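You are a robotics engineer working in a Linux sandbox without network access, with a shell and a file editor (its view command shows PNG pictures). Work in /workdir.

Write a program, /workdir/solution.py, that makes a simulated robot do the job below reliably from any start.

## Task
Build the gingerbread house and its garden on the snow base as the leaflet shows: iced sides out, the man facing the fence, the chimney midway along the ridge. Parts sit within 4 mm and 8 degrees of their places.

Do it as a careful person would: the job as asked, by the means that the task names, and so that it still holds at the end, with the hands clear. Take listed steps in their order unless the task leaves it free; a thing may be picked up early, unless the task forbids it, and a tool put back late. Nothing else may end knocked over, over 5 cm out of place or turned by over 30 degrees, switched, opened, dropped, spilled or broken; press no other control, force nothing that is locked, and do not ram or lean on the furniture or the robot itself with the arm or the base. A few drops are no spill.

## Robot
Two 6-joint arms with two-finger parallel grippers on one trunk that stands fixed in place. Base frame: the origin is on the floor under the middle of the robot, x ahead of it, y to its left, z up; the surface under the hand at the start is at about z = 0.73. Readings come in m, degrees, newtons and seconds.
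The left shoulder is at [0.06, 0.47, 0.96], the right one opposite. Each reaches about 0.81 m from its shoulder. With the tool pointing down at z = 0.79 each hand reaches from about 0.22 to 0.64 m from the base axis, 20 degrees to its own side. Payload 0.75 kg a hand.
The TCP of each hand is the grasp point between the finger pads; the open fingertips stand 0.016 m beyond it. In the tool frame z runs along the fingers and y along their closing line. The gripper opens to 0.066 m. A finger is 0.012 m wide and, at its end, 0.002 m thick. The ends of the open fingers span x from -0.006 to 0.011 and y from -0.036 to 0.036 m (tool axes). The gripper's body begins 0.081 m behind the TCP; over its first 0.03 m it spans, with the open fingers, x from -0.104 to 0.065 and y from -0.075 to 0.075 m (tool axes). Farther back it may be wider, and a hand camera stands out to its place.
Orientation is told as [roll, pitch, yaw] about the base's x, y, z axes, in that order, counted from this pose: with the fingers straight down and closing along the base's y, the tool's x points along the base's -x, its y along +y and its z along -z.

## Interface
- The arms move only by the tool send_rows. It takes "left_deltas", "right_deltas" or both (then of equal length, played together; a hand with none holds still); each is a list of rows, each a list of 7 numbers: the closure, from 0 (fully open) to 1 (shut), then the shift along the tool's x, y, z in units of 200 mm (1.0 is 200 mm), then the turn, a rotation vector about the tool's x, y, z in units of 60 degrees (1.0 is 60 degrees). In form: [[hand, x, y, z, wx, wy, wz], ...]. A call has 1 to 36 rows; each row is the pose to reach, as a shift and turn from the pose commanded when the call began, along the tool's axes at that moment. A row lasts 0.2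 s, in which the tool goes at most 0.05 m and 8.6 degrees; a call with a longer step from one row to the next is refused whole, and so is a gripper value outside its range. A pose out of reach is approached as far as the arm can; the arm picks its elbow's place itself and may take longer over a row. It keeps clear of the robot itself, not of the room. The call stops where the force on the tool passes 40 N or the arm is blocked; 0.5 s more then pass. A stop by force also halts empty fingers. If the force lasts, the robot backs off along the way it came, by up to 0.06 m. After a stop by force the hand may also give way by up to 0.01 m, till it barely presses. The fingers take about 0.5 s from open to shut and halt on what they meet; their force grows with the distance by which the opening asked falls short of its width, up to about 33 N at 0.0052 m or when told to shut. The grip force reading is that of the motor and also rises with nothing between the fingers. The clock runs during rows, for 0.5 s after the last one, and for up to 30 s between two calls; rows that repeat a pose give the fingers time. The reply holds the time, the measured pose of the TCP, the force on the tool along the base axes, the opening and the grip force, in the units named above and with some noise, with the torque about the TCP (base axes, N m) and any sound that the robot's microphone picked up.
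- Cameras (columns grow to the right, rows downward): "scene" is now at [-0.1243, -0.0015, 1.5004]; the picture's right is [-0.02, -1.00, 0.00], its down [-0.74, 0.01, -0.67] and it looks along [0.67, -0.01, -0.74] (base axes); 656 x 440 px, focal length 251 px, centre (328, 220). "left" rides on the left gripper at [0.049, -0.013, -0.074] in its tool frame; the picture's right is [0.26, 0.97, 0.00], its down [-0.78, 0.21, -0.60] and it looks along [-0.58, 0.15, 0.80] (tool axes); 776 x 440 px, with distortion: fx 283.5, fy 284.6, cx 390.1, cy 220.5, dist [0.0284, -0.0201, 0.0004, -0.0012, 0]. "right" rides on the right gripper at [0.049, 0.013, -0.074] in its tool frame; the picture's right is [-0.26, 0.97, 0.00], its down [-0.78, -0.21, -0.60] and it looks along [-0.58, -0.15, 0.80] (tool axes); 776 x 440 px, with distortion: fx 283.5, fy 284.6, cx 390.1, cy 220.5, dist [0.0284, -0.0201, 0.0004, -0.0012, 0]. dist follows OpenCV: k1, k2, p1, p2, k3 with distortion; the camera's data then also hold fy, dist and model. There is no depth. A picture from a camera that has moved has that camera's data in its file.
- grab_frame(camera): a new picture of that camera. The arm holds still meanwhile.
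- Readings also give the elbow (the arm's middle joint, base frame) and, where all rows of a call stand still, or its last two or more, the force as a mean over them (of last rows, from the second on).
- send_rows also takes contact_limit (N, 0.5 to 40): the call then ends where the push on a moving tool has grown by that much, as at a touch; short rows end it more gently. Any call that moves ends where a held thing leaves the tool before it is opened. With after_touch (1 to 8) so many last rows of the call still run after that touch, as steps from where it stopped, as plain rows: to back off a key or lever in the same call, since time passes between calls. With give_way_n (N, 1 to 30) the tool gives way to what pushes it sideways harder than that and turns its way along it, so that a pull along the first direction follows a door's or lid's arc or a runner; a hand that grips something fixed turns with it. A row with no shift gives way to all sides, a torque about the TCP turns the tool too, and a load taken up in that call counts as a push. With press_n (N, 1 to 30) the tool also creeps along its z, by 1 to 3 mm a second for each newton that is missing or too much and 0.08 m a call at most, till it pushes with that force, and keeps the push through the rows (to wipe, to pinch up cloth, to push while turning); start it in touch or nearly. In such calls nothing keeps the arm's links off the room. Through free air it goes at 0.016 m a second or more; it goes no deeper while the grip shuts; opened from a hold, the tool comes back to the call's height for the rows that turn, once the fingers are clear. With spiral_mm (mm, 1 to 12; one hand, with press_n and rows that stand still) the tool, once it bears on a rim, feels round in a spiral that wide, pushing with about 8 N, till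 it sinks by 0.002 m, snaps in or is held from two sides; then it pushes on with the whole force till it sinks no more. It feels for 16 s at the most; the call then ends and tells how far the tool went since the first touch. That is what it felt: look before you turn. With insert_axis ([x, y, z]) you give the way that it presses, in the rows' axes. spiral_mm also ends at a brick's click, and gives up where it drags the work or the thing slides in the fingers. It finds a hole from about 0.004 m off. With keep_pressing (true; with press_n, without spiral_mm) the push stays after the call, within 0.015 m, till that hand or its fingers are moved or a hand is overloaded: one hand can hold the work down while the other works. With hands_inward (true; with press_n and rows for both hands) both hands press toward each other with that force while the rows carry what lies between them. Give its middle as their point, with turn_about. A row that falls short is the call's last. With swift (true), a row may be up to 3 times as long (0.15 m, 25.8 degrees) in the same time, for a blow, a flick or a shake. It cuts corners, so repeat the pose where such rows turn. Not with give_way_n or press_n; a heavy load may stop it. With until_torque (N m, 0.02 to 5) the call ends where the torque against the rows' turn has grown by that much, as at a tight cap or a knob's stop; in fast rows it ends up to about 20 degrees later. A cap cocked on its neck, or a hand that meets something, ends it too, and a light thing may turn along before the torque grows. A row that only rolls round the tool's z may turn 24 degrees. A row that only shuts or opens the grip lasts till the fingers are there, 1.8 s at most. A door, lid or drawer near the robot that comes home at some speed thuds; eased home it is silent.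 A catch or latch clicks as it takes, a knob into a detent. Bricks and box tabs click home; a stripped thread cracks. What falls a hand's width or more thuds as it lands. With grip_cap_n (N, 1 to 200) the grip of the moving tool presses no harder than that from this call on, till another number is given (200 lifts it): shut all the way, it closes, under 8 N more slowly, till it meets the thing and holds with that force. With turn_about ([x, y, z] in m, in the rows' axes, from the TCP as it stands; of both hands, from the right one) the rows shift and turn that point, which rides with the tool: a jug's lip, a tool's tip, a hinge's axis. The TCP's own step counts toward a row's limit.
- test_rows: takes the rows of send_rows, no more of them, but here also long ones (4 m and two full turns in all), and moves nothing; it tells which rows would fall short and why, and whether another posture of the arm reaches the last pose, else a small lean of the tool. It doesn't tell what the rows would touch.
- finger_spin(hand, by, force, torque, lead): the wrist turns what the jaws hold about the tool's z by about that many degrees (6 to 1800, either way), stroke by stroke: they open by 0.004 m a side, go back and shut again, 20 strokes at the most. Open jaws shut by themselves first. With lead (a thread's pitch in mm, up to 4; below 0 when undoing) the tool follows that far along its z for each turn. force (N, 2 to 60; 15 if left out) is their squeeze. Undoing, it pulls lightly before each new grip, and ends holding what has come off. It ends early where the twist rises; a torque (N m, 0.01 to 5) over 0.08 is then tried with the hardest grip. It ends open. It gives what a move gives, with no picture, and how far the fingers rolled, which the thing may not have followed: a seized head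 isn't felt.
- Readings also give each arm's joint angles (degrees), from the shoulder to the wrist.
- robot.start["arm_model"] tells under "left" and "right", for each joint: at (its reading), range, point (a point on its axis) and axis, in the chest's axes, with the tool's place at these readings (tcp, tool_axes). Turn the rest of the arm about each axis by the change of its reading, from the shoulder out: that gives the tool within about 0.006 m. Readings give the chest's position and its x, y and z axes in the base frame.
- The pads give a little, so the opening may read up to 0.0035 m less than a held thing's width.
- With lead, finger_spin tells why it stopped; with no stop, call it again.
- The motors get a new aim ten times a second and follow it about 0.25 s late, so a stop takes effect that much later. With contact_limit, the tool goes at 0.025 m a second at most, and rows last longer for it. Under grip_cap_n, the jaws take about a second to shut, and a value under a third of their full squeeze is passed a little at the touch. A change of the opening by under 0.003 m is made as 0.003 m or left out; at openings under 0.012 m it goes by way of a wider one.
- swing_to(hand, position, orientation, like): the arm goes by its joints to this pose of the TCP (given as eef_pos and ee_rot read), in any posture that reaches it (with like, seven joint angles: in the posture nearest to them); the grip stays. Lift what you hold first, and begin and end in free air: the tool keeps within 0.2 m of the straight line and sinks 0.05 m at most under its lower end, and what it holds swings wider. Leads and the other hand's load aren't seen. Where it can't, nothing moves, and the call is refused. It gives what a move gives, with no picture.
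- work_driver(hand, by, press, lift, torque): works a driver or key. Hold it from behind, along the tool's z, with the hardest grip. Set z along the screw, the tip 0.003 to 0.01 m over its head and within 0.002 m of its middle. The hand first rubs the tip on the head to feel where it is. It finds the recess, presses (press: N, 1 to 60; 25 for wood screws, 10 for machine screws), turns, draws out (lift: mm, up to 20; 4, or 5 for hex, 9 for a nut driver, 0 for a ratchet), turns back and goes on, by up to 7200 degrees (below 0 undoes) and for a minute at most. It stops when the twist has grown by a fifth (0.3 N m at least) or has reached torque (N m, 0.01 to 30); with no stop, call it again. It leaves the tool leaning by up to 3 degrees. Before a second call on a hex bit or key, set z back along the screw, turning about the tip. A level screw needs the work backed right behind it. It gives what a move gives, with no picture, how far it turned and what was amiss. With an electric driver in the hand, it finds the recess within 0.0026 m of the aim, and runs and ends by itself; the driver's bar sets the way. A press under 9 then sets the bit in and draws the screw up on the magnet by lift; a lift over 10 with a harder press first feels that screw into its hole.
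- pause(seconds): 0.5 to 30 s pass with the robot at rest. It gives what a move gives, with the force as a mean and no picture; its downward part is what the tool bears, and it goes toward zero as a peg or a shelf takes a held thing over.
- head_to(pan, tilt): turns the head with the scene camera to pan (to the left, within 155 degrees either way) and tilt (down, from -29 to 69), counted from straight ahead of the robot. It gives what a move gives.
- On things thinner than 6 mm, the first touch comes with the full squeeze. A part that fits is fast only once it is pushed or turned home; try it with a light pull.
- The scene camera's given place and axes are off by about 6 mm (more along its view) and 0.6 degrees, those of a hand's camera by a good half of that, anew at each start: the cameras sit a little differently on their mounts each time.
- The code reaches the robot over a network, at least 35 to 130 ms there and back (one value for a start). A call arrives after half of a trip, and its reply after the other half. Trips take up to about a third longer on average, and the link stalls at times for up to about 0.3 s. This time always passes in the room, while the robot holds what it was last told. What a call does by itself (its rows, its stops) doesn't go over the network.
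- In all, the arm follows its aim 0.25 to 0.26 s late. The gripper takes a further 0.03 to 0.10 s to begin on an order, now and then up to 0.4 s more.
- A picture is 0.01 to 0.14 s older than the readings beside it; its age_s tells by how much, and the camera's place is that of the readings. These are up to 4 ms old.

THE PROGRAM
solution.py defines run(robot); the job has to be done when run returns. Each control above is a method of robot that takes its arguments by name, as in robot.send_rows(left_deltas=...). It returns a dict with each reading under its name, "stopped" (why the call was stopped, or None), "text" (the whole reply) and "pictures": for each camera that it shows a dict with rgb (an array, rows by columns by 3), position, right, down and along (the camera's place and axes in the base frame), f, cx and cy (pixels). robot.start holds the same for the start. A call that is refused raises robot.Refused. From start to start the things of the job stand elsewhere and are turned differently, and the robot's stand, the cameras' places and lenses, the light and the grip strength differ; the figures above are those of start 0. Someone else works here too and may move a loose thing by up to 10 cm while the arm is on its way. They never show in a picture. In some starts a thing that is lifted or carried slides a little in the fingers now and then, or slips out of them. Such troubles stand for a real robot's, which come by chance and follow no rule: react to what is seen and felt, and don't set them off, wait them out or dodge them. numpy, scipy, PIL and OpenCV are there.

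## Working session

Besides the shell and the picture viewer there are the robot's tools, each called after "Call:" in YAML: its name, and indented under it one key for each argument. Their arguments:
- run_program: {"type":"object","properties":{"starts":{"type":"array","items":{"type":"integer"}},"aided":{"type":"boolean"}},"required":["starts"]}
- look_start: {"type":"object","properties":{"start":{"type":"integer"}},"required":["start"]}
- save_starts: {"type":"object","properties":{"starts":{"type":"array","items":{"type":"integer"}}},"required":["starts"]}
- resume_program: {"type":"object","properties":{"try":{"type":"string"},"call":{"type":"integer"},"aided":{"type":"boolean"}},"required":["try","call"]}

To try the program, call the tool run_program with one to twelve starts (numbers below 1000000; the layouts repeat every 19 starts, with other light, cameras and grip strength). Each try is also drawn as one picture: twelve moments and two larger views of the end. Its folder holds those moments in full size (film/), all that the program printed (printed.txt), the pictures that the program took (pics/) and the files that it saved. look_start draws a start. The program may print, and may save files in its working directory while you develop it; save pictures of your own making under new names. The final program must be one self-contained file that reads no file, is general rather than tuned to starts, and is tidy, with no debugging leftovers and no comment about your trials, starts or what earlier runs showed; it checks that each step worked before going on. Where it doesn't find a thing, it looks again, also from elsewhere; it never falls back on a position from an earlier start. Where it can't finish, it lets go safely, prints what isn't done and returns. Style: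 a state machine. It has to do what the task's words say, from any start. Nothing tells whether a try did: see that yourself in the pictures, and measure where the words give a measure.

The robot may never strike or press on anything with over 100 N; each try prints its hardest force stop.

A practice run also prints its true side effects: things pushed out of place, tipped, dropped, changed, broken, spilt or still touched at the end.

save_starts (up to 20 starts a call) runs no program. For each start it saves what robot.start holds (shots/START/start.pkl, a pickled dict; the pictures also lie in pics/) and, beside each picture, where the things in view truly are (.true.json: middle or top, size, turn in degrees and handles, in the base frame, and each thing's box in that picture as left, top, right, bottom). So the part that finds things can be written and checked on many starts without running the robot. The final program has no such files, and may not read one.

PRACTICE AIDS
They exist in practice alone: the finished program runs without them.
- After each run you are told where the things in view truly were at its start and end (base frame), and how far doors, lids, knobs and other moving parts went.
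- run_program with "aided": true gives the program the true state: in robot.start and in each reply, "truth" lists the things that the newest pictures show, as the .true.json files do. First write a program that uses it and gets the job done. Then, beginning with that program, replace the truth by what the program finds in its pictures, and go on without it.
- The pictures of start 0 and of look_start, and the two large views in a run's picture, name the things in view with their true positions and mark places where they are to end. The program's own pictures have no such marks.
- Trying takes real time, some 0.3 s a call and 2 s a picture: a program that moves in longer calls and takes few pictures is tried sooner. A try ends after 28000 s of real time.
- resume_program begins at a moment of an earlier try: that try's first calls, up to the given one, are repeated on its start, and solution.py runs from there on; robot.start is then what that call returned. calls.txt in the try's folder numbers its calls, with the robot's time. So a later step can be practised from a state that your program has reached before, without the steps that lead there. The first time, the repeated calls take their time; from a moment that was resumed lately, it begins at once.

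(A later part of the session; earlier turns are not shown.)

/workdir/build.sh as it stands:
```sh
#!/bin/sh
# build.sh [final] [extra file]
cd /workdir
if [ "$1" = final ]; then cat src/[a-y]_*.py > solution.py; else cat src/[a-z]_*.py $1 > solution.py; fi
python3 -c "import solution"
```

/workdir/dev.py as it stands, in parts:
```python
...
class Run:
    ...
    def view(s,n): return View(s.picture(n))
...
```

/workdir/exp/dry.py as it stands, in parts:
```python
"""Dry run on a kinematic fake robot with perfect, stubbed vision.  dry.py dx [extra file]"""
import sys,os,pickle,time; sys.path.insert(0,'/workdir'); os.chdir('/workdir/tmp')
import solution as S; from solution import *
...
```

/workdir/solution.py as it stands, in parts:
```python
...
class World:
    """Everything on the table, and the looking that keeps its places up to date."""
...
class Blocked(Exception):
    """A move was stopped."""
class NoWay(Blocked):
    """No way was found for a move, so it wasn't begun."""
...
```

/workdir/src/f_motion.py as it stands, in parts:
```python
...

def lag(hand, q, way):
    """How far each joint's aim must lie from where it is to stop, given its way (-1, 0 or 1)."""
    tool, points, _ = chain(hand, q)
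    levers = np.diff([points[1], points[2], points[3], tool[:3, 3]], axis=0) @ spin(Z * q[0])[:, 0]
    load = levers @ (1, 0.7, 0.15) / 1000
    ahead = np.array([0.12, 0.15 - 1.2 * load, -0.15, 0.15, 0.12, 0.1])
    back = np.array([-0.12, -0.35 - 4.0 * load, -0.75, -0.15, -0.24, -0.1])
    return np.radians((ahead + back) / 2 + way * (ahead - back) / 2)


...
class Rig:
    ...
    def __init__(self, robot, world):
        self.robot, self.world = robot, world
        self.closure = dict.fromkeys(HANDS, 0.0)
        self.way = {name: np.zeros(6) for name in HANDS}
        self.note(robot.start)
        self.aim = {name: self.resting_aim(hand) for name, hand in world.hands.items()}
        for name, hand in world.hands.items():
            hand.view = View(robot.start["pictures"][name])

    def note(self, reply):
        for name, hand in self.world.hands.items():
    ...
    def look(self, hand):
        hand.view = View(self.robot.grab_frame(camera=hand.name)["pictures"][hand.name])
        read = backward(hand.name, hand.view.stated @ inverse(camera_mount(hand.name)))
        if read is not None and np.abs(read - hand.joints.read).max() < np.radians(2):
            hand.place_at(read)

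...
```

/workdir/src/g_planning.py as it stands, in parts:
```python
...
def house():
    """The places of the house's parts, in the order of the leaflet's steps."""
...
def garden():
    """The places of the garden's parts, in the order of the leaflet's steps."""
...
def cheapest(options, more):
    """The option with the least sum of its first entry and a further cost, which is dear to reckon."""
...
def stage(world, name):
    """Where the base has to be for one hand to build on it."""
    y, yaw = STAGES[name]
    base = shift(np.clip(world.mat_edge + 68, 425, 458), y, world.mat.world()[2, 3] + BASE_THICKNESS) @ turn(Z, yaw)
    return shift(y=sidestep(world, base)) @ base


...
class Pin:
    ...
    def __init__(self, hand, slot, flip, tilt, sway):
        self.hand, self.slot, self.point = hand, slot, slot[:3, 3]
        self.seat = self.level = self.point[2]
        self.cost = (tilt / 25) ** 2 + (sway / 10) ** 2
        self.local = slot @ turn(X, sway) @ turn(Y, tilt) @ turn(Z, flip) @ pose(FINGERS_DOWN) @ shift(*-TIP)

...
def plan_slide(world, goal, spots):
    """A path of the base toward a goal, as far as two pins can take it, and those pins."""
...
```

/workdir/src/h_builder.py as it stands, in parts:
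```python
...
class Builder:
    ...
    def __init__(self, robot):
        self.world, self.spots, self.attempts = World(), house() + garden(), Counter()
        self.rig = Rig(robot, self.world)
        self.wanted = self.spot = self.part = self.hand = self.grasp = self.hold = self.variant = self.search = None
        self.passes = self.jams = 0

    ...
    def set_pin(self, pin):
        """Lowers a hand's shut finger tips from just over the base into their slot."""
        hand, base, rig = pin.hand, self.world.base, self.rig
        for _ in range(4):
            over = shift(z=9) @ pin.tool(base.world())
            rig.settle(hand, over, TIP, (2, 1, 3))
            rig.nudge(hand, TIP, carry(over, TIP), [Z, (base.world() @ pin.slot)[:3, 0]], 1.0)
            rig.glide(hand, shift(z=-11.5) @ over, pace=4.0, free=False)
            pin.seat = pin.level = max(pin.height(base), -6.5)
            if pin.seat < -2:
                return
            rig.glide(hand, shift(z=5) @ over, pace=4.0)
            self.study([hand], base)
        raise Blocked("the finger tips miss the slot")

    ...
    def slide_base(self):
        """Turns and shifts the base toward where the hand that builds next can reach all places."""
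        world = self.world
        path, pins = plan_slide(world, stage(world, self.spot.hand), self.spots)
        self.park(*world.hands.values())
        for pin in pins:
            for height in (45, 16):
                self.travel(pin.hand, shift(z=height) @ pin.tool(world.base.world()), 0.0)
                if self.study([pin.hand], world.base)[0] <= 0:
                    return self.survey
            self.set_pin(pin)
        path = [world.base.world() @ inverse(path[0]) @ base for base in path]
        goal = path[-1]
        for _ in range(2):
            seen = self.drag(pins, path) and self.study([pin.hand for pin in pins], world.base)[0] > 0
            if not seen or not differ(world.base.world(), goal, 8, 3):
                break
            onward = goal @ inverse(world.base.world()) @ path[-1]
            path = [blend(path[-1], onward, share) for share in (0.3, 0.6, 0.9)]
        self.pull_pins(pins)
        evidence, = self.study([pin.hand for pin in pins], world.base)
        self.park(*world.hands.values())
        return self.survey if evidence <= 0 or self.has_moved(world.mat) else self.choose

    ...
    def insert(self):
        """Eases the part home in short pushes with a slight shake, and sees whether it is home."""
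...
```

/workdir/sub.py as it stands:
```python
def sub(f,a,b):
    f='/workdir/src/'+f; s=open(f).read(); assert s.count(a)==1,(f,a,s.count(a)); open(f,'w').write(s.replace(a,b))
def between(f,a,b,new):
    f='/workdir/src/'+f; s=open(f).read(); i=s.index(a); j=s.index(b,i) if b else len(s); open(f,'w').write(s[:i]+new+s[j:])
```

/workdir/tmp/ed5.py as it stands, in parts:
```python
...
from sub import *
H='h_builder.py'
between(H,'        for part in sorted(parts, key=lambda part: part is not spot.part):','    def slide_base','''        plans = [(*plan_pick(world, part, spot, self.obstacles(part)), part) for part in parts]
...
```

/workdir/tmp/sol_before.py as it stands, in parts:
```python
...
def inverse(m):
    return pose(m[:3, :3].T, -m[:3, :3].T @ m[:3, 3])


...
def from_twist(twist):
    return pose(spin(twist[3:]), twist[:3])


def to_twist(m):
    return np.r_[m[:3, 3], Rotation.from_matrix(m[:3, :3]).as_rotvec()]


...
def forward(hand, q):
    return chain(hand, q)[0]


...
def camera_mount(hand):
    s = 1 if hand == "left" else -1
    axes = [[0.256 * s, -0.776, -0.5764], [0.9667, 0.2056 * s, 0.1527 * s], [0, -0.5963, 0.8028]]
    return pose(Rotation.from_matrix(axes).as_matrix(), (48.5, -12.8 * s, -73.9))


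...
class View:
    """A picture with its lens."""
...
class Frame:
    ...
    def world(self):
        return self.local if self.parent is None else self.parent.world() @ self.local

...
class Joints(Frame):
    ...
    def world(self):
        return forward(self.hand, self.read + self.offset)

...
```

```bash
cd /workdir && grep -c "miss the slot" runs/*/trace.txt runs/056*/printed.txt 2>/dev/null | grep -v ":0"; cat > tmp/e.py <<'EOF'
import sys; sys.path.insert(0,'/workdir')
from sub import sub
sub('src/f_motion.py','''def lag(hand, q, way):''','''def stated_mount(hand):
    """Where the robot says that a hand's camera sits: the usual place, but for what exceeds the readings' noise."""
    usual = camera_mount(hand.name)
    offset = to_twist(inverse(forward(hand.name, hand.joints.read) @ usual) @ hand.view.stated)
    return usual @ from_twist(offset * (np.abs(offset) > np.repeat([0.7, np.radians(0.35)], 3)))


def lag(hand, q, way):''')
sub('src/f_motion.py','''            hand.view = View(robot.start["pictures"][name])
''','''            hand.view = View(robot.start["pictures"][name])
        self.mounts = {name: stated_mount(hand) for name, hand in world.hands.items()}
''')
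sub('src/f_motion.py','''hand.view.stated @ inverse(camera_mount(hand.name)))''','''hand.view.stated @ inverse(self.mounts[hand.name]))''')
EOF
python3 tmp/e.py; grep -n "stated" src/*.py; sed -n 120,189p src/z_dev.py; cat exp/dry.py | head -60
```

```text
runs/050_start141/trace.txt:1
runs/050_start142/trace.txt:1
runs/052_start218/trace.txt:6
runs/057_start304/trace.txt:3
runs/056_start304/printed.txt:16
src/c_vision.py:27:        self.stated = pose(Rotation.from_matrix(axes).as_matrix(), np.array(picture["position"]) * 1000)
src/f_motion.py:206:        read = backward(hand.name, hand.view.stated @ inverse(camera_mount(hand.name)))
src/f_motion.py:215:        head.camera.settle(None, head.view.stated, spread((6, 6, 10), 0.6))
        print('%s [%s] call %d t=%.0f real=%.0f cpu=%.0f' % (name.upper(), self.spot and self.spot.name, TAP.n, TAP.t, time.time() - _T0, time.process_time()))
        LOG['states'].append((name, self.spot and self.spot.name, TAP.n))
        if name in ('choose', 'steer', 'back_off', 'examine', 'scan', 'inspect', 'post') and not globals().get('DRY'): LOG['snaps'].setdefault((TAP.n, name), _snapshot(self))
        if name in ('note_drop', 'hand_over', 'set_down', 'press', 'present') or name == 'survey' and TAP.n: NOTES.append('%d %s %s' % (TAP.n, name[:4], self.part and self.part.name[:5]))
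        r = old(self, *a)
        if r and r.__name__ == 'approach': print('    grasp', self.hand.name, _brief(self.grasp.tool), round(self.grasp.cost, 1), 'final' * self.grasp.final, self.part.centre())
        if name in ('grip', 'post', 'align', 'insert') and self.hand.held: print('    held', _brief(inverse(self.hand.grasp.tool @ shift(*TIP)) @ inverse(self.part.local) @ shift(*TIP)), round(self.hand.opening, 1))
        if name == 'inspect' and self.part.parent is self.world.base:
            mine = carry(self.part.local, self.part.middle) - carry(self.spot.nearest(self.part.local), self.part.middle)
            print('    RESULT', self.spot.name, self.spot.done, 'jams', self.jams, np.array(self.spot.error(self.part, self.world.base)), mine, 'true', _true_error(self.spot, TRUTH.get('now', [])))
            if (not self.spot.done or self.jams > 2) and not globals().get("PARTIAL"): NOTES.append('%d %s j%d%s' % (TAP.n, self.spot.name[:10], self.jams, '' if self.spot.done else ' BAD'))
        if name == 'review': print('    errors', [(s.name[:9], *np.round(s.error(s.part, self.world.base), 1).tolist()) for s in self.spots if s.part])
        if name in ('take_bearings', 'slide_base'): print('    base', _brief(self.world.base.world()), [(t['centre'], t['yaw']) for t in TRUTH.get('now', []) if 'base' in t['name']][:1])
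        if TAP.n > globals().get('MAX_CALLS', 2200): return None
        return r
    state.__name__ = name
    setattr(Builder, name, state)


def _wrap_short():
    old = Builder.short_of_seat
    def short(self):
        r = old(self); seat = self.seat() @ shift(*self.spot.lead)
        print('      seat #%d' % TAP.n, _brief(inverse(seat) @ self.part.world() @ shift(*self.spot.lead)), LOG['calls'][-1][2].get(self.hand.name + '_contact_force', ''))
        return r
    Builder.short_of_seat = short
    old_nudge = Rig.nudge
    def nudge(self, hand, point, goal, way, *more):
        n = TAP.n
        def miss():
            d = carry(hand.tool.world(), point) - goal; u = np.linalg.svd(np.array(way))[2][len(way):]; return u @ d
        a = miss(); old_nudge(self, hand, point, goal, way, *more); print('      nudge #%d' % TAP.n, TAP.n - n, a, miss())
    Rig.nudge = nudge
    old_release = Builder.release
    def release(self):
        if self.part.name == 'lollipop':
            hand, held = self.hand, self.part.local; B = inverse(self.world.base.world() @ self.spot.local); L = B @ hand.tool.world() @ held; old_grip = self.rig.grip
            def grip(h, opening, **k):
                del self.rig.grip; old_grip(h, opening, **k); M = B @ hand.tool.world() @ held
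                print('      snug ball', L[:3, 3], 'tip', carry(L, (0, 0, -58))[:2], 'hop', (M - L)[:3, 3], 'x', (B @ hand.tool.world())[:2, 0], 'bias', self.spot.let_go[:2, 3])
            self.rig.grip = grip
        return old_release(self)
    Builder.release = release


def run(robot):
    global TAP
    TAP = Tap(robot); _wrap_observe(); _wrap_short()
    src = Builder.__dict__
    names = list(src)
    for name in names[names.index('survey'):]:
        if callable(src[name]) and not name.startswith('_'): _wrap_state(name)
    if 'RESUME' in globals():
        b = restore(base64.b64decode(RESUME[0]), TAP); first = getattr(b, RESUME[1])
        for h in b.world.hands.values(): b.rig.look(h)
    else:
        b = Builder(TAP); first = b.survey
    try:
        b.run(globals().get('dev_setup', lambda b: None)(b) or first)
    except Exception:
        print(traceback.format_exc()); NOTES.append(traceback.format_exc()[-300:])
    finally:
        try:
            TAP.grab_frame(camera='scene')
            errs = {s.name: _true_error(s, TRUTH.get('now', [])) for s in b.spots}
            for k, e in errs.items(): print('FINAL', k, e)
            bad = [k[:10] for k, e in errs.items() if e is not None and np.linalg.norm(e[:3]) < 60 and (np.linalg.norm(e[:3]) > 4 or abs(e[3]) > 8 or abs(e[4] - 45 * ('roof' in k)) > 8)]
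        except Exception: bad = ['?']
        pickle.dump(LOG, open('log.pkl', 'wb'))
        builtins.print('NOTES', '; '.join(NOTES)[-700:]); builtins.print('OFF', bad, 'calls', TAP.n, 't', TAP.t, 'real %.0f cpu %.0f' % (time.time() - _T0, time.process_time()))
"""Dry run on a kinematic fake robot with perfect, stubbed vision.  dry.py dx [extra file]"""
import sys,os,pickle,time; sys.path.insert(0,'/workdir'); os.chdir('/workdir/tmp')
import solution as S; from solution import *
from builtins import print
S0=pickle.load(open('/workdir/shots/2/start.pkl','rb'))
dx=float(sys.argv[1]); yaw=float(sys.argv[2]) if len(sys.argv)>2 else -117
S.lag=lambda hand,q,way: np.zeros(6)
class Fake:
    Refused=KeyError
    def __init__(s):
        s.q={h:read_joints(S0,h) for h in HANDS}; s.o=dict.fromkeys(HANDS,66.); s.t=0; s.g=dict.fromkeys(HANDS,False); s.start=dict(s.rep(),pictures=S0['pictures'])
    def rep(s):
        r=dict(stopped=None,text='',t=s.t)
        for h in HANDS:
            M=forward(h,s.q[h]); r[h+'_eef_pos']=M[:3,3]/1000; r[h+'_ee_rot']=Rotation.from_matrix(M[:3,:3]@FINGERS_DOWN).as_euler('xyz',degrees=True)
            r[h+'_joint angles']=np.insert(np.degrees(s.q[h]*JOINT_SIGNS[h]),2,0); r[h+'_opening']=s.o[h]/1000; r[h+'_contact_force']=np.zeros(3); r[h+'_gripper_force']=10.0*s.g[h]
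        return r
    def send_rows(s,**k):
        for h in HANDS:
            if h+'_deltas' in k:
                c=prev=forward(h,s.q[h]); rows=k[h+'_deltas']; s.t+=0.2*len(rows)+.5
                for r in rows:
                    M=c@from_twist(np.array(r[1:])*np.repeat([200,np.radians(60)],3)); d=gap(prev,M); prev=M
                    if d[0]>50 or d[1]>8.6: print('STEP',np.round(d),h,len(rows),np.degrees(backward(h,M)).round(),[f.name for f in __import__('traceback').extract_stack()][-7:-3])
                    q=backward(h,M)
                    if joint_margin(q)<-4: print('RANGE',h,None if q is None else np.degrees(q).round())
                s.q[h]=q; want=66*(1-r[0])
                if 'grip_cap_n' in k: s.o[h]=B[0].world.hands[h].grasp.width; s.g[h]=True
                elif want>s.o[h] or not s.g[h]: s.o[h]=want; s.g[h]=False
        return s.rep()
    def head_to(s,**k): return s.rep()
    def pause(s,**k): return s.rep()
    def grab_frame(s,camera):
        p=dict(S0['pictures'][camera])
        if camera!='scene':
            C=forward(camera,s.q[camera])@camera_mount(camera); p.update(position=C[:3,3]/1000,right=C[:3,0],down=C[:3,1],along=C[:3,2])
        return dict(s.rep(),pictures={camera:p})
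B=[]
S.DRY=True
def observe(self,sights,thing,*a,**k): return 20.0
def hunt(self,sights,thing,*a,**k):
    if thing is self.base: self.mat.local=shift(484+dx,32,738); thing.local=shift(-35,-35,16)@turn(Z,yaw)
    return 20.0
World.observe=observe; World.hunt=hunt; World.calibrate=lambda *a: True
World.match=lambda *a: SimpleNamespace(evidence=20.0)
class FakeClues:
    def __init__(s,w,sight): s.view=sight.view; s.camera=sight.camera.world(); s.solids=w.surroundings(sight.camera)
    def blobs(s,c,l): return [(500,B[0].part.centre())]
World.clues=lambda w,sight: FakeClues(w,sight)
LYING=len(sys.argv)>3
def identify(w, part, clues, near, berths):
    if LYING and part.name=='lollipop':
        k=[p for p in w.parts if p.name=='lollipop'].index(part)
        part.settle(w.mat,(shift(185,-330,3.5)@turn(Z,70) if k else shift(140,-225,11.5)@turn(Z,-100))@turn(Y,81),spread(1,1))
    part.strayed=True
    return 20.0
World.identify=identify
old=getattr(S,'dev_setup',lambda b: None)
def setup(b): B.append(b); return old(b)
S.dev_setup=setupTraceback (most recent call last):
  File "/workdir/tmp/e.py", line 3, in <module>
    sub('src/f_motion.py','''def lag(hand, q, way):''','''def stated_mount(hand):
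    ~~~^^^^^^^^^^^^^^^^^^^^^^^^^^^^^^^^^^^^^^^^^^^^^^^^^^^^^^^^^^^^^^^^^^^^^^^^^^
        """Where the robot says that a hand's camera sits: the usual place, but for what exceeds the readings' noise."""
        ^^^^^^^^^^^^^^^^^^^^^^^^^^^^^^^^^^^^^^^^^^^^^^^^^^^^^^^^^^^^^^^^^^^^^^^^^^^^^^^^^^^^^^^^^^^^^^^^^^^^^^^^^^^^^^^^
    ...<4 lines>...
    
    
    def lag(hand, q, way):''')
    ^^^^^^^^^^^^^^^^^^^^^^^^^^
  File "/workdir/sub.py", line 2, in sub
    f='/workdir/src/'+f; s=open(f).read(); assert s.count(a)==1,(f,a,s.count(a)); open(f,'w').write(s.replace(a,b))
                           ~~~~^^^
FileNotFoundError: [Errno 2] No such file or directory: '/workdir/src/src/f_motion.py'
```

```bash
cd /workdir && sed -i "s#'src/f_motion.py'#'f_motion.py'#" tmp/e.py && python3 tmp/e.py && ./build.sh && grep -n "stated" src/*.py; grep -n "miss the slot" -B16 runs/052_start218/trace.txt | head -70;  grep -n "miss the slot" -B12 runs/050_start141/trace.txt runs/050_start142/trace.txt
```

```text
src/c_vision.py:27:        self.stated = pose(Rotation.from_matrix(axes).as_matrix(), np.array(picture["position"]) * 1000)
src/f_motion.py:29:def stated_mount(hand):
src/f_motion.py:32:    offset = to_twist(inverse(forward(hand.name, hand.joints.read) @ usual) @ hand.view.stated)
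src/f_motion.py:72:        self.mounts = {name: stated_mount(hand) for name, hand in world.hands.items()}
src/f_motion.py:214:        read = backward(hand.name, hand.view.stated @ inverse(self.mounts[hand.name]))
src/f_motion.py:223:        head.camera.settle(None, head.view.stated, spread((6, 6, 10), 0.6))
14-    base [496.3  66.5 753.1  -0.    0.1   5.9] [([0.5, 0.067, 0.746], 6.0)]
15-CHOOSE [None] call 18 t=43 real=51 cpu=7
16-SLIDE_BASE [left wall] call 18 t=43 real=51 cpu=7
17-      base ok | #20l e56 q0.94 s161 z1.4 d0.9/0.5
18-      base ok | #22l e60 q0.94 s158 z2.1 d0.8/0.4
19-      nudge #23 0 [-0.8] [-0.8]
20-      base ok | #26r e56 q0.96 s132 z1.3 d1.5/0.3
21-      base ok | #28r e58 q0.92 s143 z0.7 d0.2/0.1
22-      nudge #29 0 [-0.4] [-0.4]
23-      base ok | #32r e56 q0.90 s141 z0.6 d0.2/0.1
24-      nudge #34 0 [0.4] [0.4]
25-      base ok | #37r e54 q0.89 s143 z0.8 d0.4/0.1
26-      nudge #38 0 [0.4] [0.4]
27-      base ok | #41r e55 q0.89 s141 z0.9 d0.4/0.0
28-      nudge #44 0 [-0.2] [-0.2]
29-      base ok | #47r e54 q0.90 s140 z0.8 d0.5/0.1
30:blocked: the finger tips miss the slot
31-BACK_OFF [left wall] call 47 t=82 real=128 cpu=11
32-CHOOSE [left wall] call 49 t=87 real=133 cpu=11
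33-SLIDE_BASE [left wall] call 49 t=87 real=133 cpu=11
34-      base ok | #53l e56 q0.94 s160 z1.6 d1.2/0.7
35-      base ok | #55l e56 q0.90 s159 z1.7 d0.7/0.3
36-      nudge #57 0 [-1.] [-1.]
37-      base ok | #60r e55 q0.94 s129 z1.0 d0.6/0.3
38-      base ok | #62r e54 q0.89 s144 z1.1 d0.5/0.1
39-      nudge #63 0 [0.6] [0.6]
40-      base ok | #66r e55 q0.89 s138 z0.7 d0.3/0.1
41-      nudge #67 0 [-0.1] [-0.1]
42-      base ok | #70r e54 q0.89 s137 z0.6 d0.2/0.1
43-      nudge #75 2 [-1.2] [0.3]
44-      base ok | #78r e55 q0.91 s138 z1.1 d0.6/0.1
45-      nudge #80 0 [0.7] [0.7]
46-      base ok | #83r e55 q0.90 s139 z0.7 d0.3/0.1
47:blocked: the finger tips miss the slot
48-BACK_OFF [left wall] call 83 t=141 real=230 cpu=14
49-CHOOSE [left wall] call 85 t=146 real=235 cpu=14
50-SLIDE_BASE [left wall] call 85 t=146 real=235 cpu=14
51-      base ok | #89l e57 q0.94 s148 z1.4 d1.6/0.5
52-      base ok | #91l e56 q0.92 s151 z2.1 d0.7/0.4
53-      nudge #93 0 [-0.3] [-0.3]
54-      base ok | #96r e57 q0.95 s125 z1.2 d1.1/0.2
55-      base ok | #98r e54 q0.90 s138 z1.9 d0.9/0.1
56-      nudge #100 0 [-0.1] [-0.1]
57-      base ok | #103r e53 q0.88 s144 z1.2 d0.7/0.2
58-      nudge #105 0 [-0.1] [-0.1]
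59-      base ok | #108r e56 q0.91 s138 z0.5 d0.1/0.1
60-      nudge #109 0 [0.4] [0.4]
61-      base ok | #112r e54 q0.89 s142 z0.7 d0.4/0.0
62-      nudge #115 0 [0.2] [0.2]
63-      base ok | #118r e54 q0.89 s136 z0.5 d0.1/0.1
64:blocked: the finger tips miss the slot
65-BACK_OFF [left wall] call 118 t=200 real=327 cpu=17
66-CHOOSE [left wall] call 120 t=205 real=332 cpu=17
67-SLIDE_BASE [left wall] call 120 t=205 real=332 cpu=17
68-      base ok | #124l e55 q0.92 s130 z1.4 d1.8/0.4
69-      base ok | #126l e53 q0.90 s146 z1.9 d0.7/0.4
70-      nudge #130 1 [-2.9] [-0.6]
71-      base ok | #133r e53 q0.92 s131 z1.3 d1.2/0.3
72-      base ok | #135r e55 q0.91 s137 z1.6 d0.6/0.2
73-      nudge #136 0 [-0.6] [-0.6]
74-      base ok | #139r e53 q0.88 s139 z1.2 d0.5/0.2
75-      nudge #141 0 [-0.3] [-0.3]
76-      base ok | #144r e50 q0.87 s135 z1.7 d0.8/0.1
77-      nudge #145 0 [0.4] [0.4]
78-      base ok | #148r e54 q0.89 s139 z0.7 d0.2/0.1
79-      nudge #149 0 [-0.] [-0.]
80-      base ok | #152r e57 q0.92 s140 z0.6 d0.2/0.0
81:blocked: the finger tips miss the slot
82-BACK_OFF [left wall] call 152 t=256 real=436 cpu=20
83-CHOOSE [left wall] call 154 t=261 real=443 cpu=20
runs/050_start141/trace.txt-15-CHOOSE [None] call 18 t=42 real=48 cpu=7
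runs/050_start141/trace.txt-16-SLIDE_BASE [left wall] call 18 t=42 real=48 cpu=7
runs/050_start141/trace.txt-17-      base ok | #20l e51 q0.98 s141 z1.3 d28.4/0.3
runs/050_start141/trace.txt-18-      base ok | #22l e12 q0.55 s129 z2.1 d7.3/0.4
runs/050_start141/trace.txt-19-      nudge #23 0 [0.8] [0.8]
runs/050_start141/trace.txt-20-      base ok | #26l e20 q0.60 s133 z2.4 d1.2/0.5
runs/050_start141/trace.txt-21-      nudge #28 0 [-0.6] [-0.6]
runs/050_start141/trace.txt-22-      base ok | #31l e19 q0.59 s121 z1.9 d0.9/0.3
runs/050_start141/trace.txt-23-      nudge #32 0 [-0.1] [-0.1]
runs/050_start141/trace.txt-24-      base ok | #35l e19 q0.57 s108 z0.9 d0.3/0.2
runs/050_start141/trace.txt-25-      nudge #36 0 [-0.8] [-0.8]
runs/050_start141/trace.txt-26-      base ok | #39l e22 q0.67 s101 z1.6 d43.3/0.2
runs/050_start141/trace.txt:27:blocked: the finger tips miss the slot
--
runs/050_start142/trace.txt-18-      base ok | #22l e29 q0.71 s164 z3.6 d1.7/0.3
runs/050_start142/trace.txt-19-      nudge #27 2 [-1.4] [0.8]
runs/050_start142/trace.txt-20-      base ok | #30r e51 q0.93 s119 z0.9 d0.5/0.3
runs/050_start142/trace.txt-21-      base ok | #32r e49 q0.86 s133 z0.7 d0.2/0.1
runs/050_start142/trace.txt-22-      nudge #34 0 [-0.2] [-0.2]
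runs/050_start142/trace.txt-23-      base ok | #37r e52 q0.87 s126 z0.9 d0.4/0.1
runs/050_start142/trace.txt-24-      nudge #39 0 [-0.3] [-0.3]
runs/050_start142/trace.txt-25-      base ok | #42r e51 q0.87 s129 z0.6 d0.3/0.0
runs/050_start142/trace.txt-26-      nudge #46 1 [1.7] [-0.7]
runs/050_start142/trace.txt-27-      base ok | #49r e45 q0.84 s127 z1.2 d0.7/0.1
runs/050_start142/trace.txt-28-      nudge #51 0 [-0.4] [-0.4]
runs/050_start142/trace.txt-29-      base ok | #54r e49 q0.86 s120 z1.4 d0.7/0.1
runs/050_start142/trace.txt:30:blocked: the finger tips miss the slot
```

```bash
cd /workdir && sed -n 566,597p src/g_planning.py; sed -n 645,690p src/g_planning.py; cat tmp/slmc.py | head -30; grep -n "def crowding" -A6 src/g_planning.py;  grep -n "def strain" -A8 src/g_planning.py
```

```text
        return bool(patches)


# The base is slid into each arm's reach by shut finger tips that sit in two of its free slots:
# those of the trees, the fences or the walls. The x of each of these poses runs along its slot.
SLOTS = [shift(side * x, y, -6) @ turn(Z, side * yaw) for side in (-1, 1)
         for x, y, yaw in ((106, -40, 0), (68, -95, 0), (45, 19, 90), (45, 51, 90))]
STAGES = {"left": (112.0, -90.0), "right": (0.0, -38.0)}


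def sidestep(world, base):
    """How far along y the base has to go from a pose to be clear of both racks."""
    low, high = (pick(carry(world.racks[name].world(), world.racks[name].hull.corners)[:, 1])
                 for pick, name in ((max, "garden rack"), (min, "plate rack")))
    half = carry(base, world.base.hull.corners)[:, 1].max() - base[1, 3] + 8
    return np.clip(base[1, 3], low + half, high - half) - base[1, 3]


def stage(world, name):
    """Where the base has to be for one hand to build on it."""
    y, yaw = STAGES[name]
    base = shift(np.clip(world.mat_edge + 68, 425, 458), y, world.mat.world()[2, 3] + BASE_THICKNESS) @ turn(Z, yaw)
    return shift(y=sidestep(world, base)) @ base


def slide_path(world, start, goal, swing):
    """Poses of the base on its way to a goal's position, turning by a swing and keeping between the racks."""
    shares = np.linspace(0, 1, int(max(abs(swing) / 4, gap(start, goal)[0] / 9)) + 2)
    straight = [shift(*(goal - start)[:2, 3] * k) @ start @ turn(Z, swing * k) for k in shares]
    return [shift(y=sidestep(world, base) * min(1, 6 * k)) @ base for k, base in zip(shares, straight)]


def plan_slide(world, goal, spots):
    """A path of the base toward a goal, as far as two pins can take it, and those pins."""
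    start, options = world.base.world(), []
    placed = [(spot.part.local, [spot.part.hull]) for spot in spots if spot.done]
    built = Obstacles(placed + [(shift(z=-100), [world.base.hull])])
    free = [slot for slot in SLOTS if built.clearance([(slot, FINGERS[1][:1])]) > 0]
    wanted = wrap(heading(goal) - heading(start))

    def best_pins(hand, slot, path):
        stances = product((0, 180), range(-30, 31, 15), (0, 12))
        pins = [Pin(hand, slot, *stance).rate(path, built) for stance in stances]
        return sorted((pin for pin in pins if pin.cost < np.inf), key=lambda pin: pin.cost)[:8]

    def crowded(_, pins):
        (a, b), cost = pins, 0
        entering = [(a.tools[0], shift(z=height) @ b.tools[0], 23) for height in (16, 45)]
        for one, two, berth in (*entering, *zip(a.tools, b.tools, [16] * len(a.tools))):
            if cost < np.inf:
                room = Obstacles(a.hand.body(one, 0.0)).clearance(b.hand.body(two, 0.0), 50)
                cost = max(cost, crowding((room - berth) / 2.5))
        return cost

    for share in (1, 0.75, 0.5, 0.33, 0.2, -0.4):
        if abs(wanted * share) > 115 or share < 0 and abs(wanted) < 130:
            continue
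        path = slide_path(world, start, goal, wanted * share)
        few = [path[k] for k in np.linspace(0, len(path) - 1, 4).astype(int)]
        left, right = ([pin for slot in free for pin in best_pins(hand, slot, few)] for hand in world.hands.values())
        for a, b in product(left, right):
            span = np.linalg.norm(a.point - b.point)
            if span > 100 and (carry(start, a.point) - carry(start, b.point))[1] > -60:
                crosswise = abs(a.slot[:, 0] @ b.slot[:, 1])  # tips in such slots tend to ride out in a long turn
                cost = a.cost + b.cost + 12 * (1 - share) + 300 / span + crosswise * (6 + (wanted * share / 18) ** 2)
                options.append((cost, path, (a, b)))
    found = cheapest(options, crowded)[1]
    if found is None:
        raise NoWay("the base is out of reach")
    return found


import sys,importlib,numpy as np,time
sys.path.insert(0,'/workdir'); sys.path.insert(0,'/workdir/tmp')
S=importlib.import_module(sys.argv[1])
rng=np.random.default_rng(1); bad=0; tot=0; t0=time.time(); N=int(sys.argv[2])
for n in range(N):
    w=S.World(); dx=rng.choice([-100,-50,0,0,50]); w.mat.local=S.shift(482+dx,32,738)
    yaw=rng.uniform(-180,180); x,y=rng.uniform(-45,35),rng.uniform(-25,35)
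    w.base.local=S.shift(x,y,16)@S.turn(S.Z,yaw); w.base.local=S.shift(y=S.sidestep(w,w.base.world()))@w.base.local
    w.mat_edge=w.mat.world()[0,3]-157; spots=S.house()+S.garden(); log=[]
    for k in range(7):
        if not S.differ(w.base.world(),S.stage(w,'left'),22,8): break
        try: path,pins=S.plan_slide(w,S.stage(w,'left'),spots)
        except S.NoWay: log.append('NOWAY'); break
        log.append('%.0f'%sum(p.cost for p in pins)+'w'*sum(abs(p.point[0])<50 for p in pins))
        w.base.local=S.inverse(w.mat.world())@path[-1]; log[-1]+='>%.0f'%S.heading(path[-1])
    tot+=len(log)
    if 'NOWAY' in log or len(log)>3 or 'w' in ''.join(log): print(dx,round(x),round(y),round(yaw),log,flush=True)
print('slides',tot,'time',time.time()-t0)
315:def crowding(room):
316-    return np.inf if room < -1 else (max(0, 9 - room) / 4) ** 2 + 4 * max(0, 1.5 - room)
317-
318-
319-def cheapest(options, more):
320-    """The option with the least sum of its first entry and a further cost, which is dear to reckon."""
321-    best = (np.inf, None)
35:def strain(q):
36-    """A cost for a posture near the ends of the joints' ranges."""
37-    if joint_margin(q) < 0:
38-        return np.inf
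39-    degrees = np.degrees(q)
40-    return (max(0, 50 - degrees[2]) / 14) ** 2 + (max(0, 35 - degrees[4]) / 10) ** 2 \
41-        + (max(0, 12 - joint_margin(q)) / 6) ** 2 + (degrees[5] / 250) ** 2
42-
43-
```

```bash
cd /workdir && cat > tmp/e.py <<'EOF'
import sys; sys.path.insert(0,'/workdir')
from sub import sub
sub('g_planning.py','''        self.seat = self.level = self.point[2]
''','''        self.name, self.seat, self.level = (hand.name, *self.point), self.point[2], self.point[2]
''')
sub('g_planning.py','''def plan_slide(world, goal, spots):
    """A path of the base toward a goal, as far as two pins can take it, and those pins."""''','''def plan_slide(world, goal, spots, misses):
    """A path of the base toward a goal, as far as two pins can take it, and those pins; it shuns any that missed."""''')
sub('g_planning.py','''                options.append((cost, path, (a, b)))
    found = cheapest(options, crowded)[1]
    if found is None:
        raise NoWay("the base''','''                options.append((cost + 8 * (misses[a.name] + misses[b.name]), path, (a, b)))
    found = cheapest(options, crowded)[1]
    if found is None:
        raise NoWay("the base''')
sub('h_builder.py','''        raise Blocked("the finger tips miss the slot")''','''        self.misses[pin.name] += 1
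        raise Blocked("the finger tips miss the slot")''')
sub('h_builder.py','''plan_slide(world, stage(world, self.spot.hand), self.spots)''','''plan_slide(world, stage(world, self.spot.hand), self.spots, self.misses)''')
sub('h_builder.py','''        self.world, self.spots, self.attempts = World(), house() + garden(), Counter()''','''        self.world, self.spots, self.attempts, self.misses = World(), house() + garden(), Counter(), Counter()''')
EOF
python3 tmp/e.py && ./build.sh && (time python3 exp/dry.py 0 -117 1) 2>&1 | tail -8; awk 'length>120' solution.py | head -3 | cut -c1-60; cat src/[a-y]_*.py | awk 'length>120' | wc -l; cat tmp/trace.txt | tail -25
```

```text
NOTES 479 hand lolli
OFF [] calls 582 t 771.1999999999998 real 29 cpu 33

real	0m29.773s
user	0m32.613s
sys	0m0.208s
    if a and a[0] == 'blocked:' and not isinstance(a[1], Blo
    if a and str(a[0]).startswith(('blocked', 'not done')): 
        if r.get('pictures'): r['pictures'] = {c: {k: v for 
0
      seat #569 [ 0.  -1.5  0.  -0.   0.   0. ] [0. 0. 0.]
    held [ 0.  0. -0.  0.  0.  0.] 6.0
RELEASE [right fence] call 569 t=749 real=28 cpu=32
INSPECT [right fence] call 571 t=752 real=28 cpu=32
    RESULT right fence True jams 1 [0. 0.] [0. 0. 0.] true None
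CHOOSE [right fence] call 573 t=752 real=28 cpu=32
REVIEW [None] call 573 t=752 real=28 cpu=32
    errors [('left wall', 0.0, 0.0), ('right wal', 0.0, 0.0), ('back gabl', 0.0, 0.0), ('front gab', 0.0, 0.0), ('left roof', 0.0, 0.0), ('right roo', 0.0, 0.0), ('chimney', 0.0, 0.0), ('left fork', 0.0, 0.0), ('right for', 0.0, 0.0), ('left poin', 0.0, 0.0), ('right poi', 0.0, 0.0), ('man', 0.0, 0.0), ('right lol', 0.0, 0.0), ('left loll', 0.0, 0.0), ('left fenc', 0.0, 0.0), ('right fen', 0.0, 0.0)]
FINISH [None] call 579 t=763 real=29 cpu=33
FINAL left wall None
FINAL right wall None
FINAL back gable None
FINAL front gable None
FINAL left roof panel None
FINAL right roof panel None
FINAL chimney None
FINAL left forked tree half None
FINAL right forked tree half None
FINAL left pointed tree half None
FINAL right pointed tree half None
FINAL man None
FINAL right lollipop None
FINAL left lollipop None
FINAL left fence None
FINAL right fence None
```

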